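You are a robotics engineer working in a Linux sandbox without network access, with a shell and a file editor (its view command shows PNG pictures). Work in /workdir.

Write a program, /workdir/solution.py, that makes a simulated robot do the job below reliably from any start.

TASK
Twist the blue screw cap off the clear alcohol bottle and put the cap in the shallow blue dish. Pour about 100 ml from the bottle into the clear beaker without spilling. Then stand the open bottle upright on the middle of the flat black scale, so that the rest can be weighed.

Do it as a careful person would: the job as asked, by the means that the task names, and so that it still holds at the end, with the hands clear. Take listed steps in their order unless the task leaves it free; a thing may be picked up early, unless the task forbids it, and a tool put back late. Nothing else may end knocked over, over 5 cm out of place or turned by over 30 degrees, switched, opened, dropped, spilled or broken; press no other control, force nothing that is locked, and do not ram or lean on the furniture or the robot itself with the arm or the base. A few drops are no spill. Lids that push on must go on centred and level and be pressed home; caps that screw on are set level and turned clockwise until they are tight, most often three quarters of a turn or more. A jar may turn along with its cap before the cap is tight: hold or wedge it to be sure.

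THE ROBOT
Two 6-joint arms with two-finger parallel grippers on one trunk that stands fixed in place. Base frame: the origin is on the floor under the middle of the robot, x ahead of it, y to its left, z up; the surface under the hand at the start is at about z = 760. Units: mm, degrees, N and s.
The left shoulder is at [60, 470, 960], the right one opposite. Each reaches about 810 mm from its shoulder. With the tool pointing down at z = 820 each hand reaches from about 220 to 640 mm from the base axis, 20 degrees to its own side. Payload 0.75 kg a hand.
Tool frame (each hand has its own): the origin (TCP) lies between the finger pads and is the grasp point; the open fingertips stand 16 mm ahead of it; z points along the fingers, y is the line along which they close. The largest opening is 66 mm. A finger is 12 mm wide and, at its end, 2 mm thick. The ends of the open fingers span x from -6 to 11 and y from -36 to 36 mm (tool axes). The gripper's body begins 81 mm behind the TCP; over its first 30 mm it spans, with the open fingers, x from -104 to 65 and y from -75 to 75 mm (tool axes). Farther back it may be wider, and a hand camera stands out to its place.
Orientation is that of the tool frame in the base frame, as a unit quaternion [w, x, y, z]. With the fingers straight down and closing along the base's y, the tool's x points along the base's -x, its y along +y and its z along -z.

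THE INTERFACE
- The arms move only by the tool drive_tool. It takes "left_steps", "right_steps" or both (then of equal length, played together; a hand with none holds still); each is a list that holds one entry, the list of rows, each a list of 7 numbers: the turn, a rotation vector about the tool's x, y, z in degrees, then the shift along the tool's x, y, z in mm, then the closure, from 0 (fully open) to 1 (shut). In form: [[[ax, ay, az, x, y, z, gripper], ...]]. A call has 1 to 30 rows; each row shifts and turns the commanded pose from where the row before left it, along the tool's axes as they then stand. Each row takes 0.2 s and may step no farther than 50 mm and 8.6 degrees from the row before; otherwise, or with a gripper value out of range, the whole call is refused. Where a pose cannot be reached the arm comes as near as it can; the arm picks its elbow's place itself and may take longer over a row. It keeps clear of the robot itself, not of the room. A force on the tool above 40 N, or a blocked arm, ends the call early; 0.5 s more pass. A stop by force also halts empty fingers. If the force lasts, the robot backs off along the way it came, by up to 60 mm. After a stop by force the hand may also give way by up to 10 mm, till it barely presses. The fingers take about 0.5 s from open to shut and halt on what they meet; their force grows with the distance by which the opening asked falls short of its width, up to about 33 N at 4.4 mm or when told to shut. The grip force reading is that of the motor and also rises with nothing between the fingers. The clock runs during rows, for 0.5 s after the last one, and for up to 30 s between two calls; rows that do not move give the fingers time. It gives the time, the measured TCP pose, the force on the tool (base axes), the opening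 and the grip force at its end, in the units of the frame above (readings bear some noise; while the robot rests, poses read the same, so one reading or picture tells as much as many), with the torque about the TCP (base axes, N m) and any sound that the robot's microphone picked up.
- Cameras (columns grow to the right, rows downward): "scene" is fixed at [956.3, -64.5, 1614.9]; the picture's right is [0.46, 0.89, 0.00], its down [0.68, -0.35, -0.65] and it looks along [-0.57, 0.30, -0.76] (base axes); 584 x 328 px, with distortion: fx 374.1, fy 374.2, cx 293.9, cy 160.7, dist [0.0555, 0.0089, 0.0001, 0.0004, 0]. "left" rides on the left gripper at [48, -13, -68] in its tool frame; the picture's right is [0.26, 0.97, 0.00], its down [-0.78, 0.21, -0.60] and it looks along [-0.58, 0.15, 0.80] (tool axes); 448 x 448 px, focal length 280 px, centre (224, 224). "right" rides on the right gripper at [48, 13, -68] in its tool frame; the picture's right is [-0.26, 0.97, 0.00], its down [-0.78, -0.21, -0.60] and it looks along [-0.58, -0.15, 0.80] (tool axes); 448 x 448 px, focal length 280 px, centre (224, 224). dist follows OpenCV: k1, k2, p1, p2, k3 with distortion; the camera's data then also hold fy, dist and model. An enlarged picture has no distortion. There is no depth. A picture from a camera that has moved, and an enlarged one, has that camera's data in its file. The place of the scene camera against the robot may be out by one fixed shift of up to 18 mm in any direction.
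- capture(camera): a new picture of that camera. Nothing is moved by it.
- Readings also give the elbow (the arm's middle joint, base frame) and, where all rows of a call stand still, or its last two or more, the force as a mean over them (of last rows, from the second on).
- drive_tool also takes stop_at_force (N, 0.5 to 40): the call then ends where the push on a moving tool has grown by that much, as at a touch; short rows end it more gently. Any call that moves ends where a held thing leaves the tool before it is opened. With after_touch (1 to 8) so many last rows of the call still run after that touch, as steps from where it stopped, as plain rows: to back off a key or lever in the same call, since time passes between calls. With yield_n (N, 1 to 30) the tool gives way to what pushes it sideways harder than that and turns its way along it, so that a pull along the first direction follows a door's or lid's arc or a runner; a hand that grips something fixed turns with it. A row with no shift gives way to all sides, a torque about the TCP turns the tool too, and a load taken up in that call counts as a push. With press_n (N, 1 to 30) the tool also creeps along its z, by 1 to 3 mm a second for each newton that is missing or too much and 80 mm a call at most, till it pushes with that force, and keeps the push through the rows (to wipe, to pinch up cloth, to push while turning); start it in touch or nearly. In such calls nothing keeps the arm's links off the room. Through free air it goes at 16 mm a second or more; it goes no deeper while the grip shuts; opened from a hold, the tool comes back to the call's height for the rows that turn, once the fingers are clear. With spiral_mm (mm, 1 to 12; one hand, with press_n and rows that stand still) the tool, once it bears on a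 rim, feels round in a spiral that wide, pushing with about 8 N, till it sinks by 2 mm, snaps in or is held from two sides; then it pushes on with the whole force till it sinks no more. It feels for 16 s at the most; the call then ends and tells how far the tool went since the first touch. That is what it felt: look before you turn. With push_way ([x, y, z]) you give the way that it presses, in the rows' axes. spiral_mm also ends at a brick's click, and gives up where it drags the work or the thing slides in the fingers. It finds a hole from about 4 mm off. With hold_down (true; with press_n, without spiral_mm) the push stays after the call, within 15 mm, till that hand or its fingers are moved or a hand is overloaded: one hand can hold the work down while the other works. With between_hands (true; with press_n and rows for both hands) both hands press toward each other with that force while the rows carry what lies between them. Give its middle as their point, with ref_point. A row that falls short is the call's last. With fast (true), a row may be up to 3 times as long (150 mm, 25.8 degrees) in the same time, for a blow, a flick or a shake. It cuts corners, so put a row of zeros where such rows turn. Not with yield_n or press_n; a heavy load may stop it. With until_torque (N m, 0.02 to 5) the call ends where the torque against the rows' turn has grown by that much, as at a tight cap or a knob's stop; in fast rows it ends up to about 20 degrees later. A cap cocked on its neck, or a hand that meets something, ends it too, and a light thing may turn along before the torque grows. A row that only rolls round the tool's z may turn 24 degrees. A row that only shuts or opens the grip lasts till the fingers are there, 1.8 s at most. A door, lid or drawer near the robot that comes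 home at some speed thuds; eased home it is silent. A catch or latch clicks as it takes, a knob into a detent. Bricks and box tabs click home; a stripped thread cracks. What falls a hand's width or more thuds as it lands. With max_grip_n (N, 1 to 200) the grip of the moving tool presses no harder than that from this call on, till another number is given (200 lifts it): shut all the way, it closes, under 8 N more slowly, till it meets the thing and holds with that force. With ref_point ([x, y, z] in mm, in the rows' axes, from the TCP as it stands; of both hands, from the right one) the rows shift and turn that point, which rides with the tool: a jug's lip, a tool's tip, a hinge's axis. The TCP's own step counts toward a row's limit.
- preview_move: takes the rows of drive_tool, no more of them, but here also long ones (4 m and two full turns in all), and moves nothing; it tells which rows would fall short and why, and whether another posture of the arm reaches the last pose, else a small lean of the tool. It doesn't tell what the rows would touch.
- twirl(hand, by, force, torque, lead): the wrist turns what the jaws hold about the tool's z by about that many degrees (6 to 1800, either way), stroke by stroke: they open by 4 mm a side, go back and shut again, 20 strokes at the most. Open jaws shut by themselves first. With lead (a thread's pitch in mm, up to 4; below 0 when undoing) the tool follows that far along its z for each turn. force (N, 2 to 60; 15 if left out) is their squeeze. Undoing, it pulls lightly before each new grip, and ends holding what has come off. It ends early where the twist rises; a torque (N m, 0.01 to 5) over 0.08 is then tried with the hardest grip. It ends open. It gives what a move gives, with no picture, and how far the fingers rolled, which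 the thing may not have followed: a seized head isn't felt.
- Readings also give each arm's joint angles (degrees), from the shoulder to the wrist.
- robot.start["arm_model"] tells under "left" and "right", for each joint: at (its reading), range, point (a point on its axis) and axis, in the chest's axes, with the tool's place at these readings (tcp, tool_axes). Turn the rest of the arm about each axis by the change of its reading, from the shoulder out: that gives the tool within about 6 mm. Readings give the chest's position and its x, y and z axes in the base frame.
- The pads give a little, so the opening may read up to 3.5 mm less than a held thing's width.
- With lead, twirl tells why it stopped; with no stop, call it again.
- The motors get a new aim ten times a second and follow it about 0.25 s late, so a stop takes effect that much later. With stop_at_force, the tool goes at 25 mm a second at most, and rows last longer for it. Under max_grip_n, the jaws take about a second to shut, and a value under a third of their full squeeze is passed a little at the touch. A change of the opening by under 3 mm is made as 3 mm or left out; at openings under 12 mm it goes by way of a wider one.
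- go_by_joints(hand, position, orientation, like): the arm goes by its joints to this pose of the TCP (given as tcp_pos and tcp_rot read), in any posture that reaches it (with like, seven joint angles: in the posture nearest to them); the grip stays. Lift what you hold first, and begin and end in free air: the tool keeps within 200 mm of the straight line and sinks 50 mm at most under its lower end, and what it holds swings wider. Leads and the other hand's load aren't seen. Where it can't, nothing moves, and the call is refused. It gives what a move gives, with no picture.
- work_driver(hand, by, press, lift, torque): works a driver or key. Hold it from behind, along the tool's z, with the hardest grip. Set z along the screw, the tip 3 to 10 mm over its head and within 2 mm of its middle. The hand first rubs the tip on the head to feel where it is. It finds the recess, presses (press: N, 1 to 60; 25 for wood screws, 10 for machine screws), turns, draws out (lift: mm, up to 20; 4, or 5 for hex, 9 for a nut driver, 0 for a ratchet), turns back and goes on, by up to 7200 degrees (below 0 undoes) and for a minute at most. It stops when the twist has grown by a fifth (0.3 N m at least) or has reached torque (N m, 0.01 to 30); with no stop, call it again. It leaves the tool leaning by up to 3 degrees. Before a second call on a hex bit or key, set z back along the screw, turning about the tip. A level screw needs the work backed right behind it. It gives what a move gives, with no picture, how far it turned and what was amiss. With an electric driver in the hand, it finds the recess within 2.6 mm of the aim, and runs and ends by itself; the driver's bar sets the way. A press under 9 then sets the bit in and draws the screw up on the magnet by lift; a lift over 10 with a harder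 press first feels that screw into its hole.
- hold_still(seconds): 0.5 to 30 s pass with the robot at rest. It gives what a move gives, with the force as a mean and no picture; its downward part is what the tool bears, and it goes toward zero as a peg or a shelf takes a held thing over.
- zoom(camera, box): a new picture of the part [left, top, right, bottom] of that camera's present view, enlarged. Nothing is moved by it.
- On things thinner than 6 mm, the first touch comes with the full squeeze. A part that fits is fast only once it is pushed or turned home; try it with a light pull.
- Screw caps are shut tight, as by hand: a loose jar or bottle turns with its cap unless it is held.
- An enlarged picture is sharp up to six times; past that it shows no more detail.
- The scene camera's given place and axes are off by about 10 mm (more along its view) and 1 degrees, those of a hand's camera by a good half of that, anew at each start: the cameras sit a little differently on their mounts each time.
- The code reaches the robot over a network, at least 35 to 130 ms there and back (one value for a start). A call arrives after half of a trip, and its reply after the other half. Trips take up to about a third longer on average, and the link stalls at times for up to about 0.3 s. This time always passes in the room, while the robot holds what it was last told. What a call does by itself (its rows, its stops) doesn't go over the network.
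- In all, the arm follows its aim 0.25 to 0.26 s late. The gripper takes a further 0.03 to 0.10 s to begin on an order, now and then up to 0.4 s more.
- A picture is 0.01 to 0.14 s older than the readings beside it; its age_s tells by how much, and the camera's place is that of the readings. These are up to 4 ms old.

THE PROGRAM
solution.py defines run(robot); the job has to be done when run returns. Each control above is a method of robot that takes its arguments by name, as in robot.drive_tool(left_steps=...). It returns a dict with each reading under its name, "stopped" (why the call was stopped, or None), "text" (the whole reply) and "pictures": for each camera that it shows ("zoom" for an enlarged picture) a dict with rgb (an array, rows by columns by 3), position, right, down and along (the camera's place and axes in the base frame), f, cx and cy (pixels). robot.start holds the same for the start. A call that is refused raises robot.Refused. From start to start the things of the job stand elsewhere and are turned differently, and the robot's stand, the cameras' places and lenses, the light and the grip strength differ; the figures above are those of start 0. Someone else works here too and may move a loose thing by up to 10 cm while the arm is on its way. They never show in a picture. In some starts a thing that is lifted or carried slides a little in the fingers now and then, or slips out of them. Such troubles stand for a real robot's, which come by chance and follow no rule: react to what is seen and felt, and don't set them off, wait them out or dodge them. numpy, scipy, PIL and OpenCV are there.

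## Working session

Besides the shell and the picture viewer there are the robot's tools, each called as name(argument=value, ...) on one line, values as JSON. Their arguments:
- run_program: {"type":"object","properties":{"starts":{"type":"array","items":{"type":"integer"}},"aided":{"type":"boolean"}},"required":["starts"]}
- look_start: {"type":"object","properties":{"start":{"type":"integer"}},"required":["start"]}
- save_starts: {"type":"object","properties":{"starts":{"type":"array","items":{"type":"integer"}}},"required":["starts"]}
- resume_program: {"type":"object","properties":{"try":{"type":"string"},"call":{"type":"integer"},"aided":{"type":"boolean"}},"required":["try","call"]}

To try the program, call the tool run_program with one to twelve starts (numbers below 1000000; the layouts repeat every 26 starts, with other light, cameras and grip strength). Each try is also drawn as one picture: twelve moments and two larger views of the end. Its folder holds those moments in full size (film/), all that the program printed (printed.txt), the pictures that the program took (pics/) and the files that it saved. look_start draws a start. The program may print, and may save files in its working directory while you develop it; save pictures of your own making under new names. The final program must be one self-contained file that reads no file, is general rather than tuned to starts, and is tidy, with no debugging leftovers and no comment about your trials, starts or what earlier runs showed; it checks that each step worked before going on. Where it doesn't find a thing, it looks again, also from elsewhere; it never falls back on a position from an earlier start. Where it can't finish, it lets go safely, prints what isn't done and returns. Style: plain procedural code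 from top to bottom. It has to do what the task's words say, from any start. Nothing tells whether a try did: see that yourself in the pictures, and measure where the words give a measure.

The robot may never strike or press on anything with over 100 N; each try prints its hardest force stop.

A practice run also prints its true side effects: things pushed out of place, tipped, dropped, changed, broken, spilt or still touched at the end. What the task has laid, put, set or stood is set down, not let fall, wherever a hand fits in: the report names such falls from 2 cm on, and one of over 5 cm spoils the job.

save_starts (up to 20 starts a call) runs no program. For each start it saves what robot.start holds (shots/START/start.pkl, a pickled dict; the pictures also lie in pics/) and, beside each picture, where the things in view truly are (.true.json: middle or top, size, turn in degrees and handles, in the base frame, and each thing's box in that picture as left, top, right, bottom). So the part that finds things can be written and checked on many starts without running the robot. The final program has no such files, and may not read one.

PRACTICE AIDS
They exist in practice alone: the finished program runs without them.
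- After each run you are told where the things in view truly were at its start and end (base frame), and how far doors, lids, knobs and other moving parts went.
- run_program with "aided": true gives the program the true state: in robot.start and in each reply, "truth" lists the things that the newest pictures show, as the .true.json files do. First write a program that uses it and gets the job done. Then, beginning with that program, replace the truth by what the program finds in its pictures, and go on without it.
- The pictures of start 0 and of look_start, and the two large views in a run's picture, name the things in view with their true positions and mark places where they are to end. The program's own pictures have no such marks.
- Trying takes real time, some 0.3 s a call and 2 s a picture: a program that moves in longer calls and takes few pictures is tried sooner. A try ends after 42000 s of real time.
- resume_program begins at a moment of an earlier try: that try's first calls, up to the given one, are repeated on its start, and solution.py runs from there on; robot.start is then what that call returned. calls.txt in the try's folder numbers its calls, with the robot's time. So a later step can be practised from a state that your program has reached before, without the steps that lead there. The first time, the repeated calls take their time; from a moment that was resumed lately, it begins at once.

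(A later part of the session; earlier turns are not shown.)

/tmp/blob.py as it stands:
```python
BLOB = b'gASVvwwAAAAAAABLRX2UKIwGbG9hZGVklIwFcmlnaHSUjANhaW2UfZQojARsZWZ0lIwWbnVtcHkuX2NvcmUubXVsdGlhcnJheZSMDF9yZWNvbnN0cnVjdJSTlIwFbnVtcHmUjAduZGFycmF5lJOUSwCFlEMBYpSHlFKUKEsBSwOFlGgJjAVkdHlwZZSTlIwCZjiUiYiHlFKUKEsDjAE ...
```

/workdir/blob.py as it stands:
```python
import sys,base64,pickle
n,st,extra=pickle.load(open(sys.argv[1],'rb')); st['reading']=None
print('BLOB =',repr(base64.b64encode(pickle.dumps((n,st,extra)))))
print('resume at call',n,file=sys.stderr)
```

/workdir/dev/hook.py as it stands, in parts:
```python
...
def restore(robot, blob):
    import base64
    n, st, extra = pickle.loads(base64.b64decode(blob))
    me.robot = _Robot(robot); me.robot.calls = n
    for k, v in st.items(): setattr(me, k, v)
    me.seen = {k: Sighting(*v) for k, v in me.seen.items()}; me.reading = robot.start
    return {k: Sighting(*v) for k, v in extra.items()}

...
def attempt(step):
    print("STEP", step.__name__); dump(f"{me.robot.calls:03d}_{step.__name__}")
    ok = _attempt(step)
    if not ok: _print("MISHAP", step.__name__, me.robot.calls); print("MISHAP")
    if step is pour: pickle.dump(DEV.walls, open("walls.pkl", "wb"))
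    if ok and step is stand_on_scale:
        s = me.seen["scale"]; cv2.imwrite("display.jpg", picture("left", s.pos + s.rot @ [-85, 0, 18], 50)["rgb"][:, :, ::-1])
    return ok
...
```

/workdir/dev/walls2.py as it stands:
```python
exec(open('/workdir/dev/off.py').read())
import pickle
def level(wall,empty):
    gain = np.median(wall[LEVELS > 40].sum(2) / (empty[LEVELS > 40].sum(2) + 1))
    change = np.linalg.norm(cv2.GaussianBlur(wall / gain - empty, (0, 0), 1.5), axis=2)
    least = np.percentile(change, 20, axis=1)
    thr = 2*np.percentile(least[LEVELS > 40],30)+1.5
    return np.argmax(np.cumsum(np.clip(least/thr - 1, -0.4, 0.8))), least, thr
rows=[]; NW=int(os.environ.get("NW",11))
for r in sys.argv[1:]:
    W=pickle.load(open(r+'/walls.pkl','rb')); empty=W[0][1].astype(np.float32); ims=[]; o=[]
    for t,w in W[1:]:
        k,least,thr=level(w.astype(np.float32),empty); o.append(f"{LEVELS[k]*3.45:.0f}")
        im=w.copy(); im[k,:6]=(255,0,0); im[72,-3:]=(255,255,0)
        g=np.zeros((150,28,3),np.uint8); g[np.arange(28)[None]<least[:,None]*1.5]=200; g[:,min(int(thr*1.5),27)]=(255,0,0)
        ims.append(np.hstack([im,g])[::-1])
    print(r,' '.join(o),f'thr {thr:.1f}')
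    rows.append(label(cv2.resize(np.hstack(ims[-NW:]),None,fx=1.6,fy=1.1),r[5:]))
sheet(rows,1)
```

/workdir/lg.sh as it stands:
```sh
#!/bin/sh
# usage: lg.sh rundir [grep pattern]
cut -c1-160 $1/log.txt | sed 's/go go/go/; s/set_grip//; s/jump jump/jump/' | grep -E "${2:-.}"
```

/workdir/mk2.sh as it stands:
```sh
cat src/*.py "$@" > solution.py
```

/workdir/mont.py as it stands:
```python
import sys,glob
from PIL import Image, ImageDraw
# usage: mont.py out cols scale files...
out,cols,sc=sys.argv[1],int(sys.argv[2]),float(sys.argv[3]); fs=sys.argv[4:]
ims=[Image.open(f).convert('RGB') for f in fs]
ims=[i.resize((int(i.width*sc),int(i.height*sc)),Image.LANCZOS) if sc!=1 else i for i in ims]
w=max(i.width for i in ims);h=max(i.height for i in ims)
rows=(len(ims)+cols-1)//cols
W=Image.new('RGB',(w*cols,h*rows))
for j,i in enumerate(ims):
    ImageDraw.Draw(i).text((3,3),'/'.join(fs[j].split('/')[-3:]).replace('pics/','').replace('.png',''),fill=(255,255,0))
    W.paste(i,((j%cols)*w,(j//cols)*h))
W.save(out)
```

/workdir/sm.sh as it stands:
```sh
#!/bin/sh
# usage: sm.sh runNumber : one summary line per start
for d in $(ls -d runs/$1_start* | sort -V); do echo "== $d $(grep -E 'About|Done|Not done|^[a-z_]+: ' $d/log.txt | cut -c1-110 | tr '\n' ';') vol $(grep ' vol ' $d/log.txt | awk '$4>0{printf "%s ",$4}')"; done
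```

run_program(starts=[100,101,104,105,108,110,111,112], aided=true)

```text
start 100: the program ran to its end; ended at 222 s after 182 calls; force stops 0; side effects: none; picture: runs/038_start100/film.png
truly, at the start (base frame, mm): alcohol bottle middle [386.0, 121.0, 854.0], turned 68.0 degrees; spare dish top [568.0, 20.0, 764.0], turned -90.0 degrees; lab beaker middle [548.0, -118.0, 807.0], turned -90.0 degrees; bench scale pan top [391.0, -70.0, 778.0], turned -90.0 degrees; lid middle [386.0, 121.0, 943.0], turned 68.0 degrees; test button middle [430.0, 285.0, 828.0], slid to -0.0 (shut 0.0, open 4.0); count button middle [253.0, 148.0, 810.0], slid to -0.0 (shut 0.0, open 6.0); bench scale tare button middle [287.0, -125.0, 779.0], slid to -0.0 (shut 0.0, open 2.0); tester hood middle [536.0, 340.0, 862.0], turned to -0.0 degrees (shut 0.0, open 100.0); bench scale middle [373.0, -70.0, 769.0], turned -90.0 degrees; tester power switch middle [430.0, 400.0, 825.0], turned to 0.0 degrees (shut 0.0, open 24.0); lens cleaning brush middle [500.0, -225.0, 776.0], turned 2.0 degrees; greased lens barrel middle [442.0, -420.0, 872.0], turned -136.0 degrees; greased lens barrel middle [487.0, -410.0, 872.0], turned 154.0 degrees; greased lens barrel middle [452.0, -464.0, 872.0], turned -128.0 degrees; alcohol pump middle [704.0, 80.0, 918.0], slid to -0.0 (shut 0.0, open 13.0)
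truly, at the end (base frame, mm): alcohol bottle middle [393.0, -71.0, 872.0], turned 44.0 degrees; spare dish top [568.0, 20.0, 764.0], turned -90.0 degrees; lab beaker middle [548.0, -118.0, 807.0], turned -90.0 degrees; greased lens barrel middle [452.0, -464.0, 872.0], turned -128.0 degrees; greased lens barrel middle [442.0, -420.0, 872.0], turned -136.0 degrees; greased lens barrel middle [462.0, -508.0, 872.0], turned -8.0 degrees; top blister tray middle [412.0, -497.0, 862.0], turned -77.0 degrees; greased lens barrel middle [497.0, -454.0, 872.0], turned -67.0 degrees; greased lens barrel middle [487.0, -410.0, 872.0], turned 154.0 degrees; stacked blister tray middle [412.0, -497.0, 842.0], turned -77.0 degrees; stacked blister tray middle [412.0, -497.0, 822.0], turned -77.0 degrees; tester power switch middle [430.0, 400.0, 825.0], turned to 0.0 degrees (shut 0.0, open 24.0); tester hood middle [536.0, 340.0, 862.0], turned to -0.0 degrees (shut 0.0, open 100.0); stacked blister tray middle [412.0, -497.0, 802.0], turned -77.0 degrees; stacked blister tray middle [412.0, -497.0, 782.0], turned -77.0 degrees; test button middle [430.0, 285.0, 828.0], slid to -0.0 (shut 0.0, open 4.0)
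truly, parts that move: test button slides from 0 (shut) to 4 (open) mm: -0 at the start, -0 to -0 on the way, -0 at the end; count button slides from 0 (shut) to 6 (open) mm: -0 at the start, -0 to -0 on the way, -0 at the end; bench scale tare button slides from 0 (shut) to 2 (open) mm: -0 at the start, -0 to -0 on the way, -0 at the end; tester hood turns from 0 (shut) to 100 (open) degrees: -0 at the start, -0 to -0 on the way, -0 at the end; tester power switch turns from 0 (shut) to 24 (open) degrees: 0 at the start, 0 to 0 on the way, 0 at the end; alcohol pump slides from 0 (shut) to 13 (open) mm: -0 at the start, -0 to -0 on the way, -0 at the end; zero button slides from 0 (shut) to 4 (open) mm: -0 at the start, -0 to -0 on the way, -0 at the end; grease pump slides from 0 (shut) to 13 (open) mm: -0 at the start, -0 to -0 on the way, -0 at the end

start 101: the program ran to its end; ended at 218 s after 184 calls; force stops 0; side effects: none; picture: runs/038_start101/film.png
truly, at the start (base frame, mm): alcohol bottle middle [403.0, 154.0, 854.0], turned -6.0 degrees; spare dish top [535.0, 70.0, 764.0], turned 115.0 degrees; lab beaker middle [504.0, -140.0, 807.0], turned 95.0 degrees; bench scale pan top [319.0, -70.0, 778.0], turned -90.0 degrees; lid middle [403.0, 154.0, 943.0], turned -6.0 degrees; test button middle [430.0, 285.0, 828.0], slid to -0.0 (shut 0.0, open 4.0); bench scale tare button middle [215.0, -125.0, 779.0], slid to -0.0 (shut 0.0, open 2.0); bench scale middle [301.0, -70.0, 769.0], turned -90.0 degrees; count button middle [253.0, 148.0, 810.0], slid to -0.0 (shut 0.0, open 6.0); tester hood middle [536.0, 340.0, 862.0], turned to -0.0 degrees (shut 0.0, open 100.0); tester power switch middle [430.0, 400.0, 825.0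], turned to 0.0 degrees (shut 0.0, open 24.0); lens cleaning brush middle [500.0, -225.0, 776.0], turned 2.0 degrees; greased lens barrel middle [442.0, -420.0, 872.0], turned -136.0 degrees; spare blue dish middle [535.0, 70.0, 772.0], turned 115.0 degrees; greased lens barrel middle [487.0, -410.0, 872.0], turned 155.0 degrees; alcohol pump middle [704.0, 80.0, 918.0], slid to -0.0 (shut 0.0, open 13.0)
truly, at the end (base frame, mm): alcohol bottle middle [322.0, -70.0, 872.0], turned -29.0 degrees; spare dish top [535.0, 70.0, 764.0], turned 115.0 degrees; lab beaker middle [504.0, -140.0, 807.0], turned 95.0 degrees; greased lens barrel middle [452.0, -464.0, 872.0], turned -128.0 degrees; greased lens barrel middle [442.0, -420.0, 872.0], turned -136.0 degrees; top blister tray middle [412.0, -496.0, 862.0], turned -77.0 degrees; greased lens barrel middle [487.0, -410.0, 872.0], turned 155.0 degrees; tester power switch middle [430.0, 400.0, 825.0], turned to 0.0 degrees (shut 0.0, open 24.0); tester hood middle [536.0, 340.0, 862.0], turned to -0.0 degrees (shut 0.0, open 100.0); test button middle [430.0, 285.0, 828.0], slid to -0.0 (shut 0.0, open 4.0); lens cleaning brush middle [500.0, -225.0, 776.0], turned 2.0 degrees
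truly, parts that move: test button slides from 0 (shut) to 4 (open) mm: -0 at the start, -0 to -0 on the way, -0 at the end; bench scale tare button slides from 0 (shut) to 2 (open) mm: -0 at the start, -0 to -0 on the way, -0 at the end; count button slides from 0 (shut) to 6 (open) mm: -0 at the start, -0 to -0 on the way, -0 at the end; tester hood turns from 0 (shut) to 100 (open) degrees: -0 at the start, -0 to -0 on the way, -0 at the end; tester power switch turns from 0 (shut) to 24 (open) degrees: 0 at the start, 0 to 0 on the way, 0 at the end; alcohol pump slides from 0 (shut) to 13 (open) mm: -0 at the start, -0 to -0 on the way, -0 at the end; zero button slides from 0 (shut) to 4 (open) mm: -0 at the start, -0 to -0 on the way, -0 at the end; grease pump slides from 0 (shut) to 13 (open) mm: -0 at the start, -0 to -0 on the way, -0 at the end

start 104: the program ran to its end; ended at 236 s after 197 calls; force stops 0; side effects: none; picture: runs/038_start104/film.png
truly, at the start (base frame, mm): alcohol bottle middle [525.0, 174.0, 854.0], turned -119.0 degrees; spare dish top [569.0, 20.0, 764.0], turned -90.0 degrees; lab beaker middle [549.0, -118.0, 807.0], turned -90.0 degrees; bench scale pan top [392.0, -70.0, 778.0], turned -90.0 degrees; lid middle [525.0, 174.0, 943.0], turned -119.0 degrees; count button middle [253.0, 148.0, 810.0], slid to -0.0 (shut 0.0, open 6.0); zero button middle [253.0, 108.0, 808.0], slid to -0.0 (shut 0.0, open 4.0); test button middle [430.0, 285.0, 828.0], slid to -0.0 (shut 0.0, open 4.0); bench scale tare button middle [288.0, -125.0, 779.0], slid to -0.0 (shut 0.0, open 2.0); bench scale middle [374.0, -70.0, 769.0], turned -90.0 degrees; tester hood middle [536.0, 340.0, 862.0], turned to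 -0.0 degrees (shut 0.0, open 100.0); tester power switch middle [430.0, 400.0, 825.0], turned to 0.0 degrees (shut 0.0, open 24.0); spare blue dish middle [569.0, 20.0, 772.0], turned -90.0 degrees; alcohol pump middle [704.0, 80.0, 918.0], slid to -0.0 (shut 0.0, open 13.0); lens cleaning brush middle [500.0, -225.0, 776.0], turned 2.0 degrees; greased lens barrel middle [442.0, -420.0, 872.0], turned -136.0 degrees
truly, at the end (base frame, mm): alcohol bottle middle [395.0, -71.0, 872.0], turned -153.0 degrees; spare dish top [568.0, 19.0, 764.0], turned -91.0 degrees; lab beaker middle [549.0, -118.0, 807.0], turned -90.0 degrees; greased lens barrel middle [442.0, -420.0, 872.0], turned -136.0 degrees; top blister tray middle [412.0, -496.0, 862.0], turned -77.0 degrees; greased lens barrel middle [497.0, -454.0, 872.0], turned -67.0 degrees; greased lens barrel middle [487.0, -410.0, 872.0], turned 155.0 degrees; stacked blister tray middle [412.0, -496.0, 842.0], turned -77.0 degrees; stacked blister tray middle [412.0, -496.0, 822.0], turned -77.0 degrees; tester power switch middle [430.0, 400.0, 825.0], turned to 0.0 degrees (shut 0.0, open 24.0); stacked blister tray middle [412.0, -496.0, 802.0], turned -77.0 degrees; tester hood middle [536.0, 340.0, 862.0], turned to -0.0 degrees (shut 0.0, open 100.0); stacked blister tray middle [412.0, -496.0, 782.0], turned -77.0 degrees; test button middle [430.0, 285.0, 828.0], slid to -0.0 (shut 0.0, open 4.0); lens cleaning brush middle [500.0, -225.0, 776.0], turned 2.0 degrees
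truly, parts that move: count button slides from 0 (shut) to 6 (open) mm: -0 at the start, -0 to -0 on the way, -0 at the end; zero button slides from 0 (shut) to 4 (open) mm: -0 at the start, -0 to -0 on the way, -0 at the end; test button slides from 0 (shut) to 4 (open) mm: -0 at the start, -0 to -0 on the way, -0 at the end; bench scale tare button slides from 0 (shut) to 2 (open) mm: -0 at the start, -0 to -0 on the way, -0 at the end; tester hood turns from 0 (shut) to 100 (open) degrees: -0 at the start, -0 to -0 on the way, -0 at the end; tester power switch turns from 0 (shut) to 24 (open) degrees: 0 at the start, 0 to 0 on the way, 0 at the end; alcohol pump slides from 0 (shut) to 13 (open) mm: -0 at the start, -0 to -0 on the way, -0 at the end; grease pump slides from 0 (shut) to 13 (open) mm: -0 at the start, -0 to -0 on the way, -0 at the end

start 105: the program ran to its end; ended at 234 s after 194 calls; force stops 0; side effects: none; picture: runs/038_start105/film.png
truly, at the start (base frame, mm): alcohol bottle middle [362.0, 189.0, 854.0], turned -80.0 degrees; spare dish top [553.0, 20.0, 764.0], turned -90.0 degrees; lab beaker middle [533.0, -118.0, 807.0], turned -90.0 degrees; bench scale pan top [376.0, -70.0, 778.0], turned -90.0 degrees; lid middle [362.0, 189.0, 943.0], turned -80.0 degrees; test button middle [430.0, 285.0, 828.0], slid to -0.0 (shut 0.0, open 4.0); bench scale tare button middle [272.0, -125.0, 779.0], slid to -0.0 (shut 0.0, open 2.0); bench scale middle [358.0, -70.0, 769.0], turned -90.0 degrees; count button middle [253.0, 148.0, 810.0], slid to -0.0 (shut 0.0, open 6.0); tester hood middle [536.0, 340.0, 862.0], turned to -0.0 degrees (shut 0.0, open 100.0); tester power switch middle [430.0, 400.0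, 825.0], turned to 0.0 degrees (shut 0.0, open 24.0); zero button middle [253.0, 108.0, 808.0], slid to -0.0 (shut 0.0, open 4.0); lens cleaning brush middle [500.0, -225.0, 776.0], turned 2.0 degrees; greased lens barrel middle [442.0, -420.0, 872.0], turned -136.0 degrees; spare blue dish middle [553.0, 20.0, 772.0], turned -90.0 degrees; greased lens barrel middle [487.0, -410.0, 872.0], turned 154.0 degrees
truly, at the end (base frame, mm): alcohol bottle middle [380.0, -72.0, 872.0], turned -109.0 degrees; spare dish top [553.0, 20.0, 764.0], turned -90.0 degrees; lab beaker middle [533.0, -118.0, 807.0], turned -90.0 degrees; greased lens barrel middle [452.0, -464.0, 872.0], turned -128.0 degrees; greased lens barrel middle [442.0, -420.0, 872.0], turned -136.0 degrees; greased lens barrel middle [462.0, -508.0, 872.0], turned -8.0 degrees; top blister tray middle [412.0, -497.0, 862.0], turned -77.0 degrees; greased lens barrel middle [497.0, -454.0, 872.0], turned -67.0 degrees; greased lens barrel middle [487.0, -410.0, 872.0], turned 154.0 degrees; greased lens barrel middle [472.0, -552.0, 872.0], turned -137.0 degrees; greased lens barrel middle [507.0, -498.0, 872.0], turned -133.0 degrees; stacked blister tray middle [412.0, -497.0, 842.0], turned -77.0 degrees; greased lens barrel middle [517.0, -542.0, 872.0], turned 8.0 degrees; stacked blister tray middle [412.0, -497.0, 822.0], turned -77.0 degrees; tester power switch middle [430.0, 400.0, 825.0], turned to 0.0 degrees (shut 0.0, open 24.0); stacked blister tray middle [412.0, -497.0, 802.0], turned -77.0 degrees
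truly, parts that move: test button slides from 0 (shut) to 4 (open) mm: -0 at the start, -0 to -0 on the way, -0 at the end; bench scale tare button slides from 0 (shut) to 2 (open) mm: -0 at the start, -0 to -0 on the way, -0 at the end; count button slides from 0 (shut) to 6 (open) mm: -0 at the start, -0 to -0 on the way, -0 at the end; tester hood turns from 0 (shut) to 100 (open) degrees: -0 at the start, -0 to -0 on the way, -0 at the end; tester power switch turns from 0 (shut) to 24 (open) degrees: 0 at the start, 0 to 0 on the way, 0 at the end; zero button slides from 0 (shut) to 4 (open) mm: -0 at the start, -0 to -0 on the way, -0 at the end; alcohol pump slides from 0 (shut) to 13 (open) mm: -0 at the start, -0 to -0 on the way, -0 at the end; grease pump slides from 0 (shut) to 13 (open) mm: -0 at the start, -0 to -0 on the way, -0 at the end

start 108: the program ran to its end; ended at 225 s after 190 calls; force stops 0; side effects: none; picture: runs/038_start108/film.png
truly, at the start (base frame, mm): alcohol bottle middle [392.0, 100.0, 854.0], turned 83.0 degrees; spare dish top [583.0, 93.0, 764.0], turned 176.0 degrees; lab beaker middle [574.0, -58.0, 807.0], turned -31.0 degrees; bench scale pan top [370.0, -70.0, 778.0], turned -90.0 degrees; lid middle [392.0, 100.0, 943.0], turned 83.0 degrees; zero button middle [303.0, 108.0, 808.0], slid to -0.0 (shut 0.0, open 4.0); count button middle [303.0, 148.0, 810.0], slid to -0.0 (shut 0.0, open 6.0); bench scale tare button middle [266.0, -125.0, 779.0], slid to -0.0 (shut 0.0, open 2.0); bench scale middle [352.0, -70.0, 769.0], turned -90.0 degrees; test button middle [480.0, 285.0, 828.0], slid to -0.0 (shut 0.0, open 4.0); lens cleaning brush middle [550.0, -225.0, 776.0], turned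 2.0 degrees; greased lens barrel middle [492.0, -420.0, 872.0], turned -136.0 degrees
truly, at the end (base frame, mm): alcohol bottle middle [372.0, -70.0, 872.0], turned 63.0 degrees; spare dish top [583.0, 93.0, 764.0], turned 176.0 degrees; lab beaker middle [574.0, -58.0, 807.0], turned -31.0 degrees; top blister tray middle [462.0, -497.0, 862.0], turned -77.0 degrees; greased lens barrel middle [502.0, -464.0, 872.0], turned -128.0 degrees; greased lens barrel middle [492.0, -420.0, 872.0], turned -136.0 degrees; greased lens barrel middle [512.0, -508.0, 872.0], turned -8.0 degrees; stacked blister tray middle [462.0, -497.0, 842.0], turned -77.0 degrees; greased lens barrel middle [547.0, -454.0, 872.0], turned -67.0 degrees; greased lens barrel middle [537.0, -410.0, 872.0], turned 154.0 degrees; greased lens barrel middle [557.0, -498.0, 872.0], turned -133.0 degrees; stacked blister tray middle [462.0, -497.0, 822.0], turned -77.0 degrees; stacked blister tray middle [462.0, -497.0, 802.0], turned -77.0 degrees; tester power switch middle [480.0, 400.0, 825.0], turned to 0.0 degrees (shut 0.0, open 24.0); stacked blister tray middle [462.0, -497.0, 782.0], turned -77.0 degrees; tester hood middle [586.0, 340.0, 862.0], turned to -0.0 degrees (shut 0.0, open 100.0)
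truly, parts that move: zero button slides from 0 (shut) to 4 (open) mm: -0 at the start, -0 to -0 on the way, -0 at the end; count button slides from 0 (shut) to 6 (open) mm: -0 at the start, -0 to -0 on the way, -0 at the end; bench scale tare button slides from 0 (shut) to 2 (open) mm: -0 at the start, -0 to -0 on the way, -0 at the end; test button slides from 0 (shut) to 4 (open) mm: -0 at the start, -0 to -0 on the way, -0 at the end; tester power switch turns from 0 (shut) to 24 (open) degrees: 0 at the start, 0 to 0 on the way, 0 at the end; tester hood turns from 0 (shut) to 100 (open) degrees: -0 at the start, -0 to -0 on the way, -0 at the end; grease pump slides from 0 (shut) to 13 (open) mm: -0 at the start, -0 to -0 on the way, -0 at the end; alcohol pump slides from 0 (shut) to 13 (open) mm: -0 at the start, -0 to -0 on the way, -0 at the end

start 110: the program ran to its end; ended at 248 s after 198 calls; force stops 0; side effects: none; picture: runs/038_start110/film.png
truly, at the start (base frame, mm): alcohol bottle middle [474.0, 195.0, 854.0], turned -67.0 degrees; spare dish top [561.0, 55.0, 764.0], turned 30.0 degrees; lab beaker middle [555.0, -84.0, 807.0], turned 168.0 degrees; bench scale pan top [360.0, -20.0, 778.0], turned -90.0 degrees; lid middle [474.0, 195.0, 943.0], turned -67.0 degrees; bench scale tare button middle [256.0, -75.0, 779.0], slid to -0.0 (shut 0.0, open 2.0); bench scale middle [342.0, -20.0, 769.0], turned -90.0 degrees; zero button middle [303.0, 158.0, 808.0], slid to -0.0 (shut 0.0, open 4.0); count button middle [303.0, 198.0, 810.0], slid to -0.0 (shut 0.0, open 6.0); test button middle [480.0, 335.0, 828.0], slid to -0.0 (shut 0.0, open 4.0); lens cleaning brush middle [550.0, -175.0, 776.0], turned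 2.0 degrees; spare blue dish middle [561.0, 55.0, 772.0], turned 30.0 degrees; greased lens barrel middle [492.0, -370.0, 872.0], turned -136.0 degrees; greased lens barrel middle [537.0, -360.0, 872.0], turned 154.0 degrees
truly, at the end (base frame, mm): alcohol bottle middle [362.0, -21.0, 872.0], turned -102.0 degrees; spare dish top [558.0, 53.0, 764.0], turned 27.0 degrees; lab beaker middle [555.0, -84.0, 807.0], turned 168.0 degrees; bench scale pan top [360.0, -20.0, 778.0], turned -90.0 degrees; top blister tray middle [462.0, -447.0, 862.0], turned -77.0 degrees; greased lens barrel middle [512.0, -458.0, 872.0], turned -8.0 degrees; greased lens barrel middle [502.0, -414.0, 872.0], turned -128.0 degrees; greased lens barrel middle [522.0, -502.0, 872.0], turned -137.0 degrees; greased lens barrel middle [492.0, -370.0, 872.0], turned -136.0 degrees; stacked blister tray middle [462.0, -447.0, 842.0], turned -77.0 degrees; greased lens barrel middle [557.0, -448.0, 872.0], turned -133.0 degrees; greased lens barrel middle [547.0, -404.0, 872.0], turned -67.0 degrees; greased lens barrel middle [567.0, -492.0, 872.0], turned 8.0 degrees; greased lens barrel middle [537.0, -360.0, 872.0], turned 154.0 degrees; stacked blister tray middle [462.0, -447.0, 822.0], turned -77.0 degrees; stacked blister tray middle [462.0, -447.0, 802.0], turned -77.0 degrees
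truly, parts that move: bench scale tare button slides from 0 (shut) to 2 (open) mm: -0 at the start, -0 to -0 on the way, -0 at the end; zero button slides from 0 (shut) to 4 (open) mm: -0 at the start, -0 to -0 on the way, -0 at the end; count button slides from 0 (shut) to 6 (open) mm: -0 at the start, -0 to -0 on the way, -0 at the end; test button slides from 0 (shut) to 4 (open) mm: -0 at the start, -0 to -0 on the way, -0 at the end; tester hood turns from 0 (shut) to 100 (open) degrees: -0 at the start, -0 to -0 on the way, -0 at the end; alcohol pump slides from 0 (shut) to 13 (open) mm: -0 at the start, -0 to -0 on the way, -0 at the end; grease pump slides from 0 (shut) to 13 (open) mm: -0 at the start, -0 to -0 on the way, -0 at the end

start 111: the program ran to its end; ended at 227 s after 187 calls; force stops 0; side effects: none; picture: runs/038_start111/film.png
truly, at the start (base frame, mm): alcohol bottle middle [409.0, 237.0, 854.0], turned -69.0 degrees; spare dish top [605.0, 70.0, 764.0], turned -90.0 degrees; lab beaker middle [585.0, -68.0, 807.0], turned -90.0 degrees; bench scale pan top [428.0, -20.0, 778.0], turned -90.0 degrees; lid middle [409.0, 237.0, 943.0], turned -69.0 degrees; bench scale tare button middle [324.0, -75.0, 779.0], slid to -0.0 (shut 0.0, open 2.0); bench scale middle [410.0, -20.0, 769.0], turned -90.0 degrees; zero button middle [303.0, 158.0, 808.0], slid to -0.0 (shut 0.0, open 4.0); count button middle [303.0, 198.0, 810.0], slid to -0.0 (shut 0.0, open 6.0); test button middle [480.0, 335.0, 828.0], slid to -0.0 (shut 0.0, open 4.0); lens cleaning brush middle [550.0, -175.0, 776.0], turned 2.0 degrees; greased lens barrel middle [492.0, -370.0, 872.0], turned -136.0 degrees; greased lens barrel middle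 [537.0, -360.0, 872.0], turned 154.0 degrees
truly, at the end (base frame, mm): alcohol bottle middle [430.0, -19.0, 872.0], turned -108.0 degrees; spare dish top [603.0, 69.0, 764.0], turned -91.0 degrees; lab beaker middle [585.0, -68.0, 807.0], turned -90.0 degrees; bench scale pan top [428.0, -20.0, 778.0], turned -90.0 degrees; top blister tray middle [462.0, -447.0, 862.0], turned -77.0 degrees; greased lens barrel middle [512.0, -458.0, 872.0], turned -8.0 degrees; greased lens barrel middle [502.0, -414.0, 872.0], turned -128.0 degrees; greased lens barrel middle [522.0, -502.0, 872.0], turned -137.0 degrees; greased lens barrel middle [492.0, -370.0, 872.0], turned -136.0 degrees; stacked blister tray middle [462.0, -447.0, 842.0], turned -77.0 degrees; greased lens barrel middle [557.0, -448.0, 872.0], turned -133.0 degrees; greased lens barrel middle [547.0, -404.0, 872.0], turned -67.0 degrees; greased lens barrel middle [567.0, -492.0, 872.0], turned 8.0 degrees; greased lens barrel middle [537.0, -360.0, 872.0], turned 154.0 degrees; stacked blister tray middle [462.0, -447.0, 822.0], turned -77.0 degrees; tester power switch middle [480.0, 450.0, 825.0], turned to 0.0 degrees (shut 0.0, open 24.0)
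truly, parts that move: bench scale tare button slides from 0 (shut) to 2 (open) mm: -0 at the start, -0 to -0 on the way, -0 at the end; zero button slides from 0 (shut) to 4 (open) mm: -0 at the start, -0 to -0 on the way, -0 at the end; count button slides from 0 (shut) to 6 (open) mm: -0 at the start, -0 to -0 on the way, -0 at the end; test button slides from 0 (shut) to 4 (open) mm: -0 at the start, -0 to -0 on the way, -0 at the end; tester power switch turns from 0 (shut) to 24 (open) degrees: 0 at the start, 0 to 0 on the way, 0 at the end; tester hood turns from 0 (shut) to 100 (open) degrees: -0 at the start, -0 to -0 on the way, -0 at the end; alcohol pump slides from 0 (shut) to 13 (open) mm: -0 at the start, -0 to -0 on the way, -0 at the end; grease pump slides from 0 (shut) to 13 (open) mm: -0 at the start, -0 to -0 on the way, -0 at the end

start 112: the program ran to its end; ended at 221 s after 183 calls; force stops 0; side effects: none; picture: runs/038_start112/film.png
truly, at the start (base frame, mm): alcohol bottle middle [509.0, 212.0, 854.0], turned 179.0 degrees; spare dish top [619.0, 120.0, 764.0], turned -90.0 degrees; lab beaker middle [599.0, -18.0, 807.0], turned -90.0 degrees; bench scale pan top [442.0, 30.0, 778.0], turned -90.0 degrees; lid middle [509.0, 212.0, 943.0], turned 180.0 degrees; count button middle [253.0, 248.0, 810.0], slid to -0.0 (shut 0.0, open 6.0); zero button middle [253.0, 208.0, 808.0], slid to -0.0 (shut 0.0, open 4.0); test button middle [430.0, 385.0, 828.0], slid to -0.0 (shut 0.0, open 4.0); bench scale tare button middle [338.0, -25.0, 779.0], slid to -0.0 (shut 0.0, open 2.0); bench scale middle [424.0, 30.0, 769.0], turned -90.0 degrees; tester hood middle [536.0, 440.0, 862.0], turned to -0.0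 degrees (shut 0.0, open 100.0); tester power switch middle [430.0, 500.0, 825.0], turned to 0.0 degrees (shut 0.0, open 24.0); lens cleaning brush middle [500.0, -125.0, 776.0], turned 2.0 degrees; alcohol pump middle [704.0, 180.0, 918.0], slid to -0.0 (shut 0.0, open 13.0); greased lens barrel middle [497.0, -354.0, 872.0], turned -67.0 degrees; top blister tray middle [412.0, -396.0, 862.0], turned -77.0 degrees
truly, at the end (base frame, mm): alcohol bottle middle [446.0, 31.0, 872.0], turned 134.0 degrees; spare dish top [619.0, 120.0, 764.0], turned -90.0 degrees; lab beaker middle [599.0, -18.0, 807.0], turned -90.0 degrees; top blister tray middle [412.0, -396.0, 862.0], turned -77.0 degrees; tester hood middle [536.0, 440.0, 862.0], turned to -0.0 degrees (shut 0.0, open 100.0); tester power switch middle [430.0, 500.0, 825.0], turned to 0.0 degrees (shut 0.0, open 24.0); test button middle [430.0, 385.0, 828.0], slid to -0.0 (shut 0.0, open 4.0); count button middle [253.0, 248.0, 810.0], slid to -0.0 (shut 0.0, open 6.0); zero button middle [253.0, 208.0, 808.0], slid to -0.0 (shut 0.0, open 4.0)
truly, parts that move: count button slides from 0 (shut) to 6 (open) mm: -0 at the start, -0 to -0 on the way, -0 at the end; zero button slides from 0 (shut) to 4 (open) mm: -0 at the start, -0 to -0 on the way, -0 at the end; test button slides from 0 (shut) to 4 (open) mm: -0 at the start, -0 to -0 on the way, -0 at the end; bench scale tare button slides from 0 (shut) to 2 (open) mm: -0 at the start, -0 to -0 on the way, -0 at the end; tester hood turns from 0 (shut) to 100 (open) degrees: -0 at the start, -0 to -0 on the way, -0 at the end; tester power switch turns from 0 (shut) to 24 (open) degrees: 0 at the start, 0 to 0 on the way, 0 at the end; alcohol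 pump slides from 0 (shut) to 13 (open) mm: -0 at the start, -0 to -0 on the way, -0 at the end; grease pump slides from 0 (shut) to 13 (open) mm: -0 at the start, -0 to -0 on the way, -0 at the end
```

```bash
cd /workdir; ./sm.sh 038; for r in runs/038_start*; do ./lg.sh $r ' see ' | grep -E 'see_held_bottle|grip_body|close_in|unscrew|place_cap|see_beaker|stand_on|check_b' | awk '{printf "%s%s ", substr($4,1,1), substr($6,4)}'; echo; ./lg.sh $r 'roll_left' | awk '{printf "%s %s %s %s | ", $(NF-5),$(NF-3),$(NF-1),$NF}'; echo; done; python3 mont.py /tmp/m.png 8 0.4 runs/038_start*/display.jpg
```

```text
== runs/038_start100 About 99 ml are in the beaker.;Done.; vol 32 28 32 52 52 50 71 81 89 99 99 
== runs/038_start101 About 106 ml are in the beaker.;Done.; vol 19 26 28 41 59 64 67 77 90 103 106 
== runs/038_start104 About 93 ml are in the beaker.;Done.; vol 49 32 42 50 52 71 88 86 86 86 95 99 93 
== runs/038_start105 About 99 ml are in the beaker.;Done.; vol 21 31 31 38 49 67 78 81 88 100 99 
== runs/038_start108 About 95 ml are in the beaker.;Done.; vol 23 37 32 42 46 53 60 77 92 95 
== runs/038_start110 About 90 ml are in the beaker.;Done.; vol 16 17 24 20 43 49 52 68 77 88 86 164 90 
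== runs/038_start111 About 106 ml are in the beaker.;Done.; vol 45 45 50 60 68 81 82 89 119 106 
== runs/038_start112 About 99 ml are in the beaker.;Done.; vol 23 26 30 42 71 68 70 77 97 99 
c.00 c.00 c.99 g.61 g.66 g.74 g.67 s.68 c.97 c.94 c.94 u.96 p.00 p.00 p.00 s.74 s.60 s.57 s.62 s.76 s.60 s.60 s.72 s.60 c.91 
100 lid[ 101 1029]/1 | 101 lid[ 101 1030]/0 | 101 lid[ 100 1034]/0 | 
c.00 c.99 c.96 g.62 g.58 g.62 g.51 s.63 c.97 c.79 c.80 u.97 p.00 p.00 p.95 s.87 s.78 s.60 s.61 s.89 s.58 s.62 s.62 s.60 c.88 
101 lid[ 103 1030]/2 | 101 lid[ 102 1030]/1 | 101 lid[ 101 1035]/1 | 
c.00 c.91 c.84 g.65 g.70 g.68 g.61 s.63 c.91 c.90 c.81 u.00 p.00 p.00 p.90 s.84 s.58 s.63 s.58 s.78 s.52 s.56 s.70 s.54 c.85 
86 lid[ 88 1036]/2 | 86 lid[ 88 1036]/1 | 85 lid[ 86 1041]/2 | 
c.00 c.99 c.91 g.65 g.59 g.60 g.53 s.65 c.84 c.74 c.69 u.94 p.00 p.00 p.00 s.96 s.74 s.56 s.62 s.94 s.54 s.57 s.72 s.59 c.90 
94 lid[ 94 1031]/1 | 95 lid[ 95 1031]/1 | 95 lid[ 95 1038]/1 | 
c.99 c.99 c.96 g.70 g.61 g.67 g.55 s.61 c.94 c.81 c.86 u.97 p.00 p.00 p.88 s.87 s.71 s.57 s.56 s.82 s.56 s.57 s.60 s.59 c.88 
90 lid[ 91 1030]/1 | 90 lid[ 90 1031]/0 | 89 lid[ 90 1034]/1 | 
c.99 c.91 c.84 g.64 g.64 g.67 g.57 s.70 c.99 c.94 c.87 u.00 p.00 p.00 p.88 s.80 s.78 s.65 s.62 s.78 s.60 s.57 s.63 s.60 c.91 
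88 lid[ 89 1031]/1 | 88 lid[ 89 1032]/1 | 87 lid[ 88 1037]/1 | 
c.00 c.99 c.00 g.67 g.63 g.47 g.30 s.69 c.97 c.94 c.83 u.00 p.00 p.00 p.00 s.85 s.64 s.57 s.58 s.83 s.56 s.53 s.72 s.51 c.94 
95 lid[ 98 1030]/2 | 95 lid[ 97 1030]/1 | 94 lid[ 96 1036]/1 | 
c.93 c.89 c.89 g.62 g.66 g.62 g.53 s.67 c.94 c.87 c.86 u.99 p.00 p.00 p.97 s.92 s.64 s.62 s.63 s.84 s.55 s.56 s.75 s.56 c.90 
92 lid[ 94 1031]/2 | 93 lid[ 94 1031]/1 | 92 lid[ 94 1035]/2 | 
```

View /tmp/m.png

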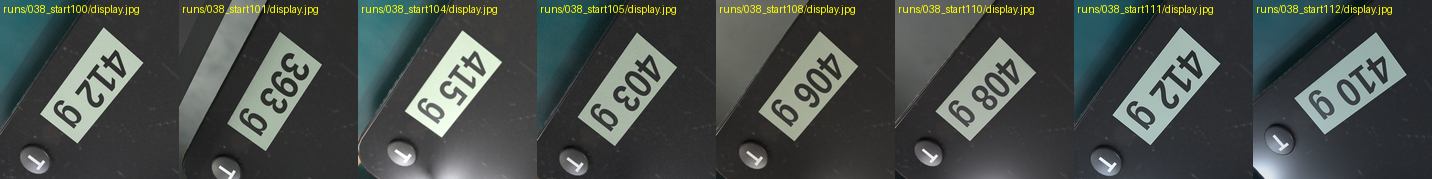

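View /workdir/runs/038_start110/film.png

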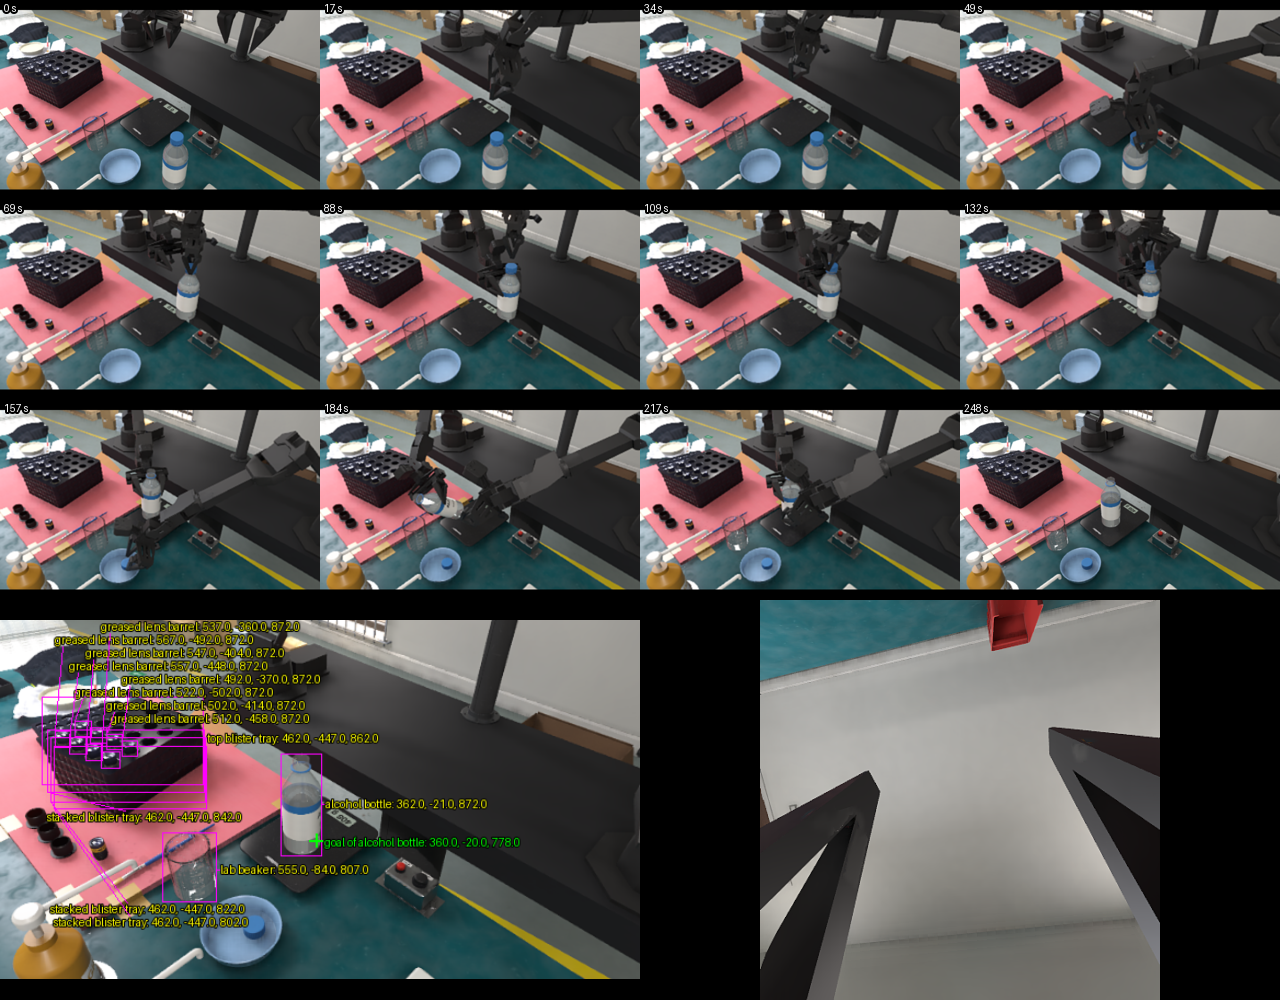

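```bash
cd /workdir; ls runs/038_start110/state* runs/038_start101/state*; cat > dev/w1.py <<'EOF'

def run(robot):
    restore(robot, BLOB)
    attempt(stand_on_scale)
EOF
python3 blob.py runs/038_start110/state_*_pour.pkl > /tmp/blob.py; sh mk2.sh dev/hook.py /tmp/blob.py dev/w1.py
```

```text
runs/038_start101/state_000_survey.pkl
runs/038_start101/state_036_take_by_cap.pkl
runs/038_start101/state_046_hand_over.pkl
runs/038_start101/state_065_unscrew.pkl
runs/038_start101/state_088_place_cap.pkl
runs/038_start101/state_104_pour.pkl
runs/038_start101/state_163_stand_on_scale.pkl
runs/038_start110/state_000_survey.pkl
runs/038_start110/state_040_take_by_cap.pkl
runs/038_start110/state_054_hand_over.pkl
runs/038_start110/state_074_unscrew.pkl
runs/038_start110/state_099_place_cap.pkl
runs/038_start110/state_115_pour.pkl
runs/038_start110/state_176_stand_on_scale.pklresume at call 115
```

resume_program(try="038_start110", call=115, aided=true)

```text
start 110: the program ran to its end; ended at 193 s after 21 calls; force stops 0; side effects: none; picture: runs/039_start110/film.png
truly, at the start (base frame, mm): alcohol bottle middle [474.0, 195.0, 854.0], turned -67.0 degrees; spare dish top [561.0, 55.0, 764.0], turned 30.0 degrees; lab beaker middle [555.0, -84.0, 807.0], turned 168.0 degrees; bench scale pan top [360.0, -20.0, 778.0], turned -90.0 degrees; lid middle [474.0, 195.0, 943.0], turned -67.0 degrees; bench scale tare button middle [256.0, -75.0, 779.0], slid to -0.0 (shut 0.0, open 2.0); bench scale middle [342.0, -20.0, 769.0], turned -90.0 degrees; zero button middle [303.0, 158.0, 808.0], slid to -0.0 (shut 0.0, open 4.0); count button middle [303.0, 198.0, 810.0], slid to -0.0 (shut 0.0, open 6.0); test button middle [480.0, 335.0, 828.0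], slid to -0.0 (shut 0.0, open 4.0); lens cleaning brush middle [550.0, -175.0, 776.0], turned 2.0 degrees; spare blue dish middle [561.0, 55.0, 772.0], turned 30.0 degrees; greased lens barrel middle [492.0, -370.0, 872.0], turned -136.0 degrees; greased lens barrel middle [537.0, -360.0, 872.0], turned 154.0 degrees
truly, at the end (base frame, mm): alcohol bottle middle [362.0, -19.0, 872.0], turned -99.0 degrees; spare dish top [558.0, 53.0, 764.0], turned 27.0 degrees; lab beaker middle [555.0, -84.0, 807.0], turned 168.0 degrees; bench scale pan top [360.0, -20.0, 778.0], turned -90.0 degrees; zero button middle [303.0, 158.0, 808.0], slid to -0.0 (shut 0.0, open 4.0); count button middle [303.0, 198.0, 810.0], slid to -0.0 (shut 0.0, open 6.0); top blister tray middle [462.0, -447.0, 862.0], turned -77.0 degrees; greased lens barrel middle [512.0, -458.0, 872.0], turned -8.0 degrees; greased lens barrel middle [502.0, -414.0, 872.0], turned -128.0 degrees; greased lens barrel middle [522.0, -502.0, 872.0], turned -137.0 degrees; greased lens barrel middle [492.0, -370.0, 872.0], turned -136.0 degrees; stacked blister tray middle [462.0, -447.0, 842.0], turned -77.0 degrees; greased lens barrel middle [557.0, -448.0, 872.0], turned -133.0 degrees; greased lens barrel middle [547.0, -404.0, 872.0], turned -67.0 degrees; greased lens barrel middle [567.0, -492.0, 872.0], turned 8.0 degrees; greased lens barrel middle [537.0, -360.0, 872.0], turned 154.0 degrees
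truly, parts that move: bench scale tare button slides from 0 (shut) to 2 (open) mm: -0 at the start, -0 to -0 on the way, -0 at the end; zero button slides from 0 (shut) to 4 (open) mm: -0 at the start, -0 to -0 on the way, -0 at the end; count button slides from 0 (shut) to 6 (open) mm: -0 at the start, -0 to -0 on the way, -0 at the end; test button slides from 0 (shut) to 4 (open) mm: -0 at the start, -0 to -0 on the way, -0 at the end; tester hood turns from 0 (shut) to 100 (open) degrees: -0 at the start, -0 to -0 on the way, -0 at the end; alcohol pump slides from 0 (shut) to 13 (open) mm: -0 at the start, -0 to -0 on the way, -0 at the end; grease pump slides from 0 (shut) to 13 (open) mm: -0 at the start, -0 to -0 on the way, -0 at the end
```

```bash
cd /workdir; python3 blob.py runs/038_start101/state_*_pour.pkl > /tmp/blob.py; sh mk2.sh dev/hook.py /tmp/blob.py dev/w1.py
```

```text
resume at call 104
```

resume_program(try="038_start101", call=104, aided=true)

```text
start 101: the program ran to its end; ended at 170 s after 21 calls; force stops 0; side effects: none; picture: runs/040_start101/film.png
truly, at the start (base frame, mm): alcohol bottle middle [403.0, 154.0, 854.0], turned -6.0 degrees; spare dish top [535.0, 70.0, 764.0], turned 115.0 degrees; lab beaker middle [504.0, -140.0, 807.0], turned 95.0 degrees; bench scale pan top [319.0, -70.0, 778.0], turned -90.0 degrees; lid middle [403.0, 154.0, 943.0], turned -6.0 degrees; test button middle [430.0, 285.0, 828.0], slid to -0.0 (shut 0.0, open 4.0); bench scale tare button middle [215.0, -125.0, 779.0], slid to -0.0 (shut 0.0, open 2.0); bench scale middle [301.0, -70.0, 769.0], turned -90.0 degrees; count button middle [253.0, 148.0, 810.0], slid to -0.0 (shut 0.0, open 6.0); tester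 hood middle [536.0, 340.0, 862.0], turned to -0.0 degrees (shut 0.0, open 100.0); tester power switch middle [430.0, 400.0, 825.0], turned to 0.0 degrees (shut 0.0, open 24.0); lens cleaning brush middle [500.0, -225.0, 776.0], turned 2.0 degrees; greased lens barrel middle [442.0, -420.0, 872.0], turned -136.0 degrees; spare blue dish middle [535.0, 70.0, 772.0], turned 115.0 degrees; greased lens barrel middle [487.0, -410.0, 872.0], turned 155.0 degrees; alcohol pump middle [704.0, 80.0, 918.0], slid to -0.0 (shut 0.0, open 13.0)
truly, at the end (base frame, mm): alcohol bottle middle [322.0, -69.0, 872.0], turned -30.0 degrees; spare dish top [535.0, 70.0, 764.0], turned 115.0 degrees; lab beaker middle [504.0, -140.0, 807.0], turned 95.0 degrees; count button middle [253.0, 148.0, 810.0], slid to -0.0 (shut 0.0, open 6.0); greased lens barrel middle [452.0, -464.0, 872.0], turned -128.0 degrees; greased lens barrel middle [442.0, -420.0, 872.0], turned -136.0 degrees; top blister tray middle [412.0, -496.0, 862.0], turned -77.0 degrees; greased lens barrel middle [487.0, -410.0, 872.0], turned 155.0 degrees; bench scale middle [301.0, -70.0, 769.0], turned -90.0 degrees; bench scale tare button middle [215.0, -125.0, 779.0], slid to -0.0 (shut 0.0, open 2.0); test button middle [430.0, 285.0, 828.0], slid to -0.0 (shut 0.0, open 4.0); lid middle [525.0, 64.0, 772.0], turned -42.0 degrees; spare blue dish middle [535.0, 70.0, 772.0], turned 115.0 degrees; lens cleaning brush middle [500.0, -225.0, 776.0], turned 2.0 degrees; tester power switch middle [430.0, 400.0, 825.0], turned to 0.0 degrees (shut 0.0, open 24.0); tester hood middle [536.0, 340.0, 862.0], turned to -0.0 degrees (shut 0.0, open 100.0)
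truly, parts that move: test button slides from 0 (shut) to 4 (open) mm: -0 at the start, -0 to -0 on the way, -0 at the end; bench scale tare button slides from 0 (shut) to 2 (open) mm: -0 at the start, -0 to -0 on the way, -0 at the end; count button slides from 0 (shut) to 6 (open) mm: -0 at the start, -0 to -0 on the way, -0 at the end; tester hood turns from 0 (shut) to 100 (open) degrees: -0 at the start, -0 to -0 on the way, -0 at the end; tester power switch turns from 0 (shut) to 24 (open) degrees: 0 at the start, 0 to 0 on the way, 0 at the end; alcohol pump slides from 0 (shut) to 13 (open) mm: -0 at the start, -0 to -0 on the way, -0 at the end; grease pump slides from 0 (shut) to 13 (open) mm: -0 at the start, -0 to -0 on the way, -0 at the end
```

```bash
cd /workdir; python3 mont.py /tmp/m1.png 2 0.5 runs/039_start110/display.jpg runs/040_start101/display.jpg; NW=9 python3 dev/walls2.py runs/038_start110 runs/038_start104 runs/038_start101 runs/038_start111
```

```text
runs/038_start110 0 0 0 0 0 0 0 0 0 18 19 26 22 46 51 54 72 79 91 88 166 92 thr 8.2
runs/038_start104 0 0 0 0 0 0 0 0 0 50 34 44 52 54 73 90 88 88 88 97 101 95 thr 18.0
runs/038_start101 0 0 0 0 0 0 0 0 0 0 21 28 30 43 61 66 69 79 92 105 108 thr 5.5
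runs/038_start111 0 0 0 0 0 0 0 0 0 47 48 52 62 70 83 84 91 121 108 thr 4.4
```

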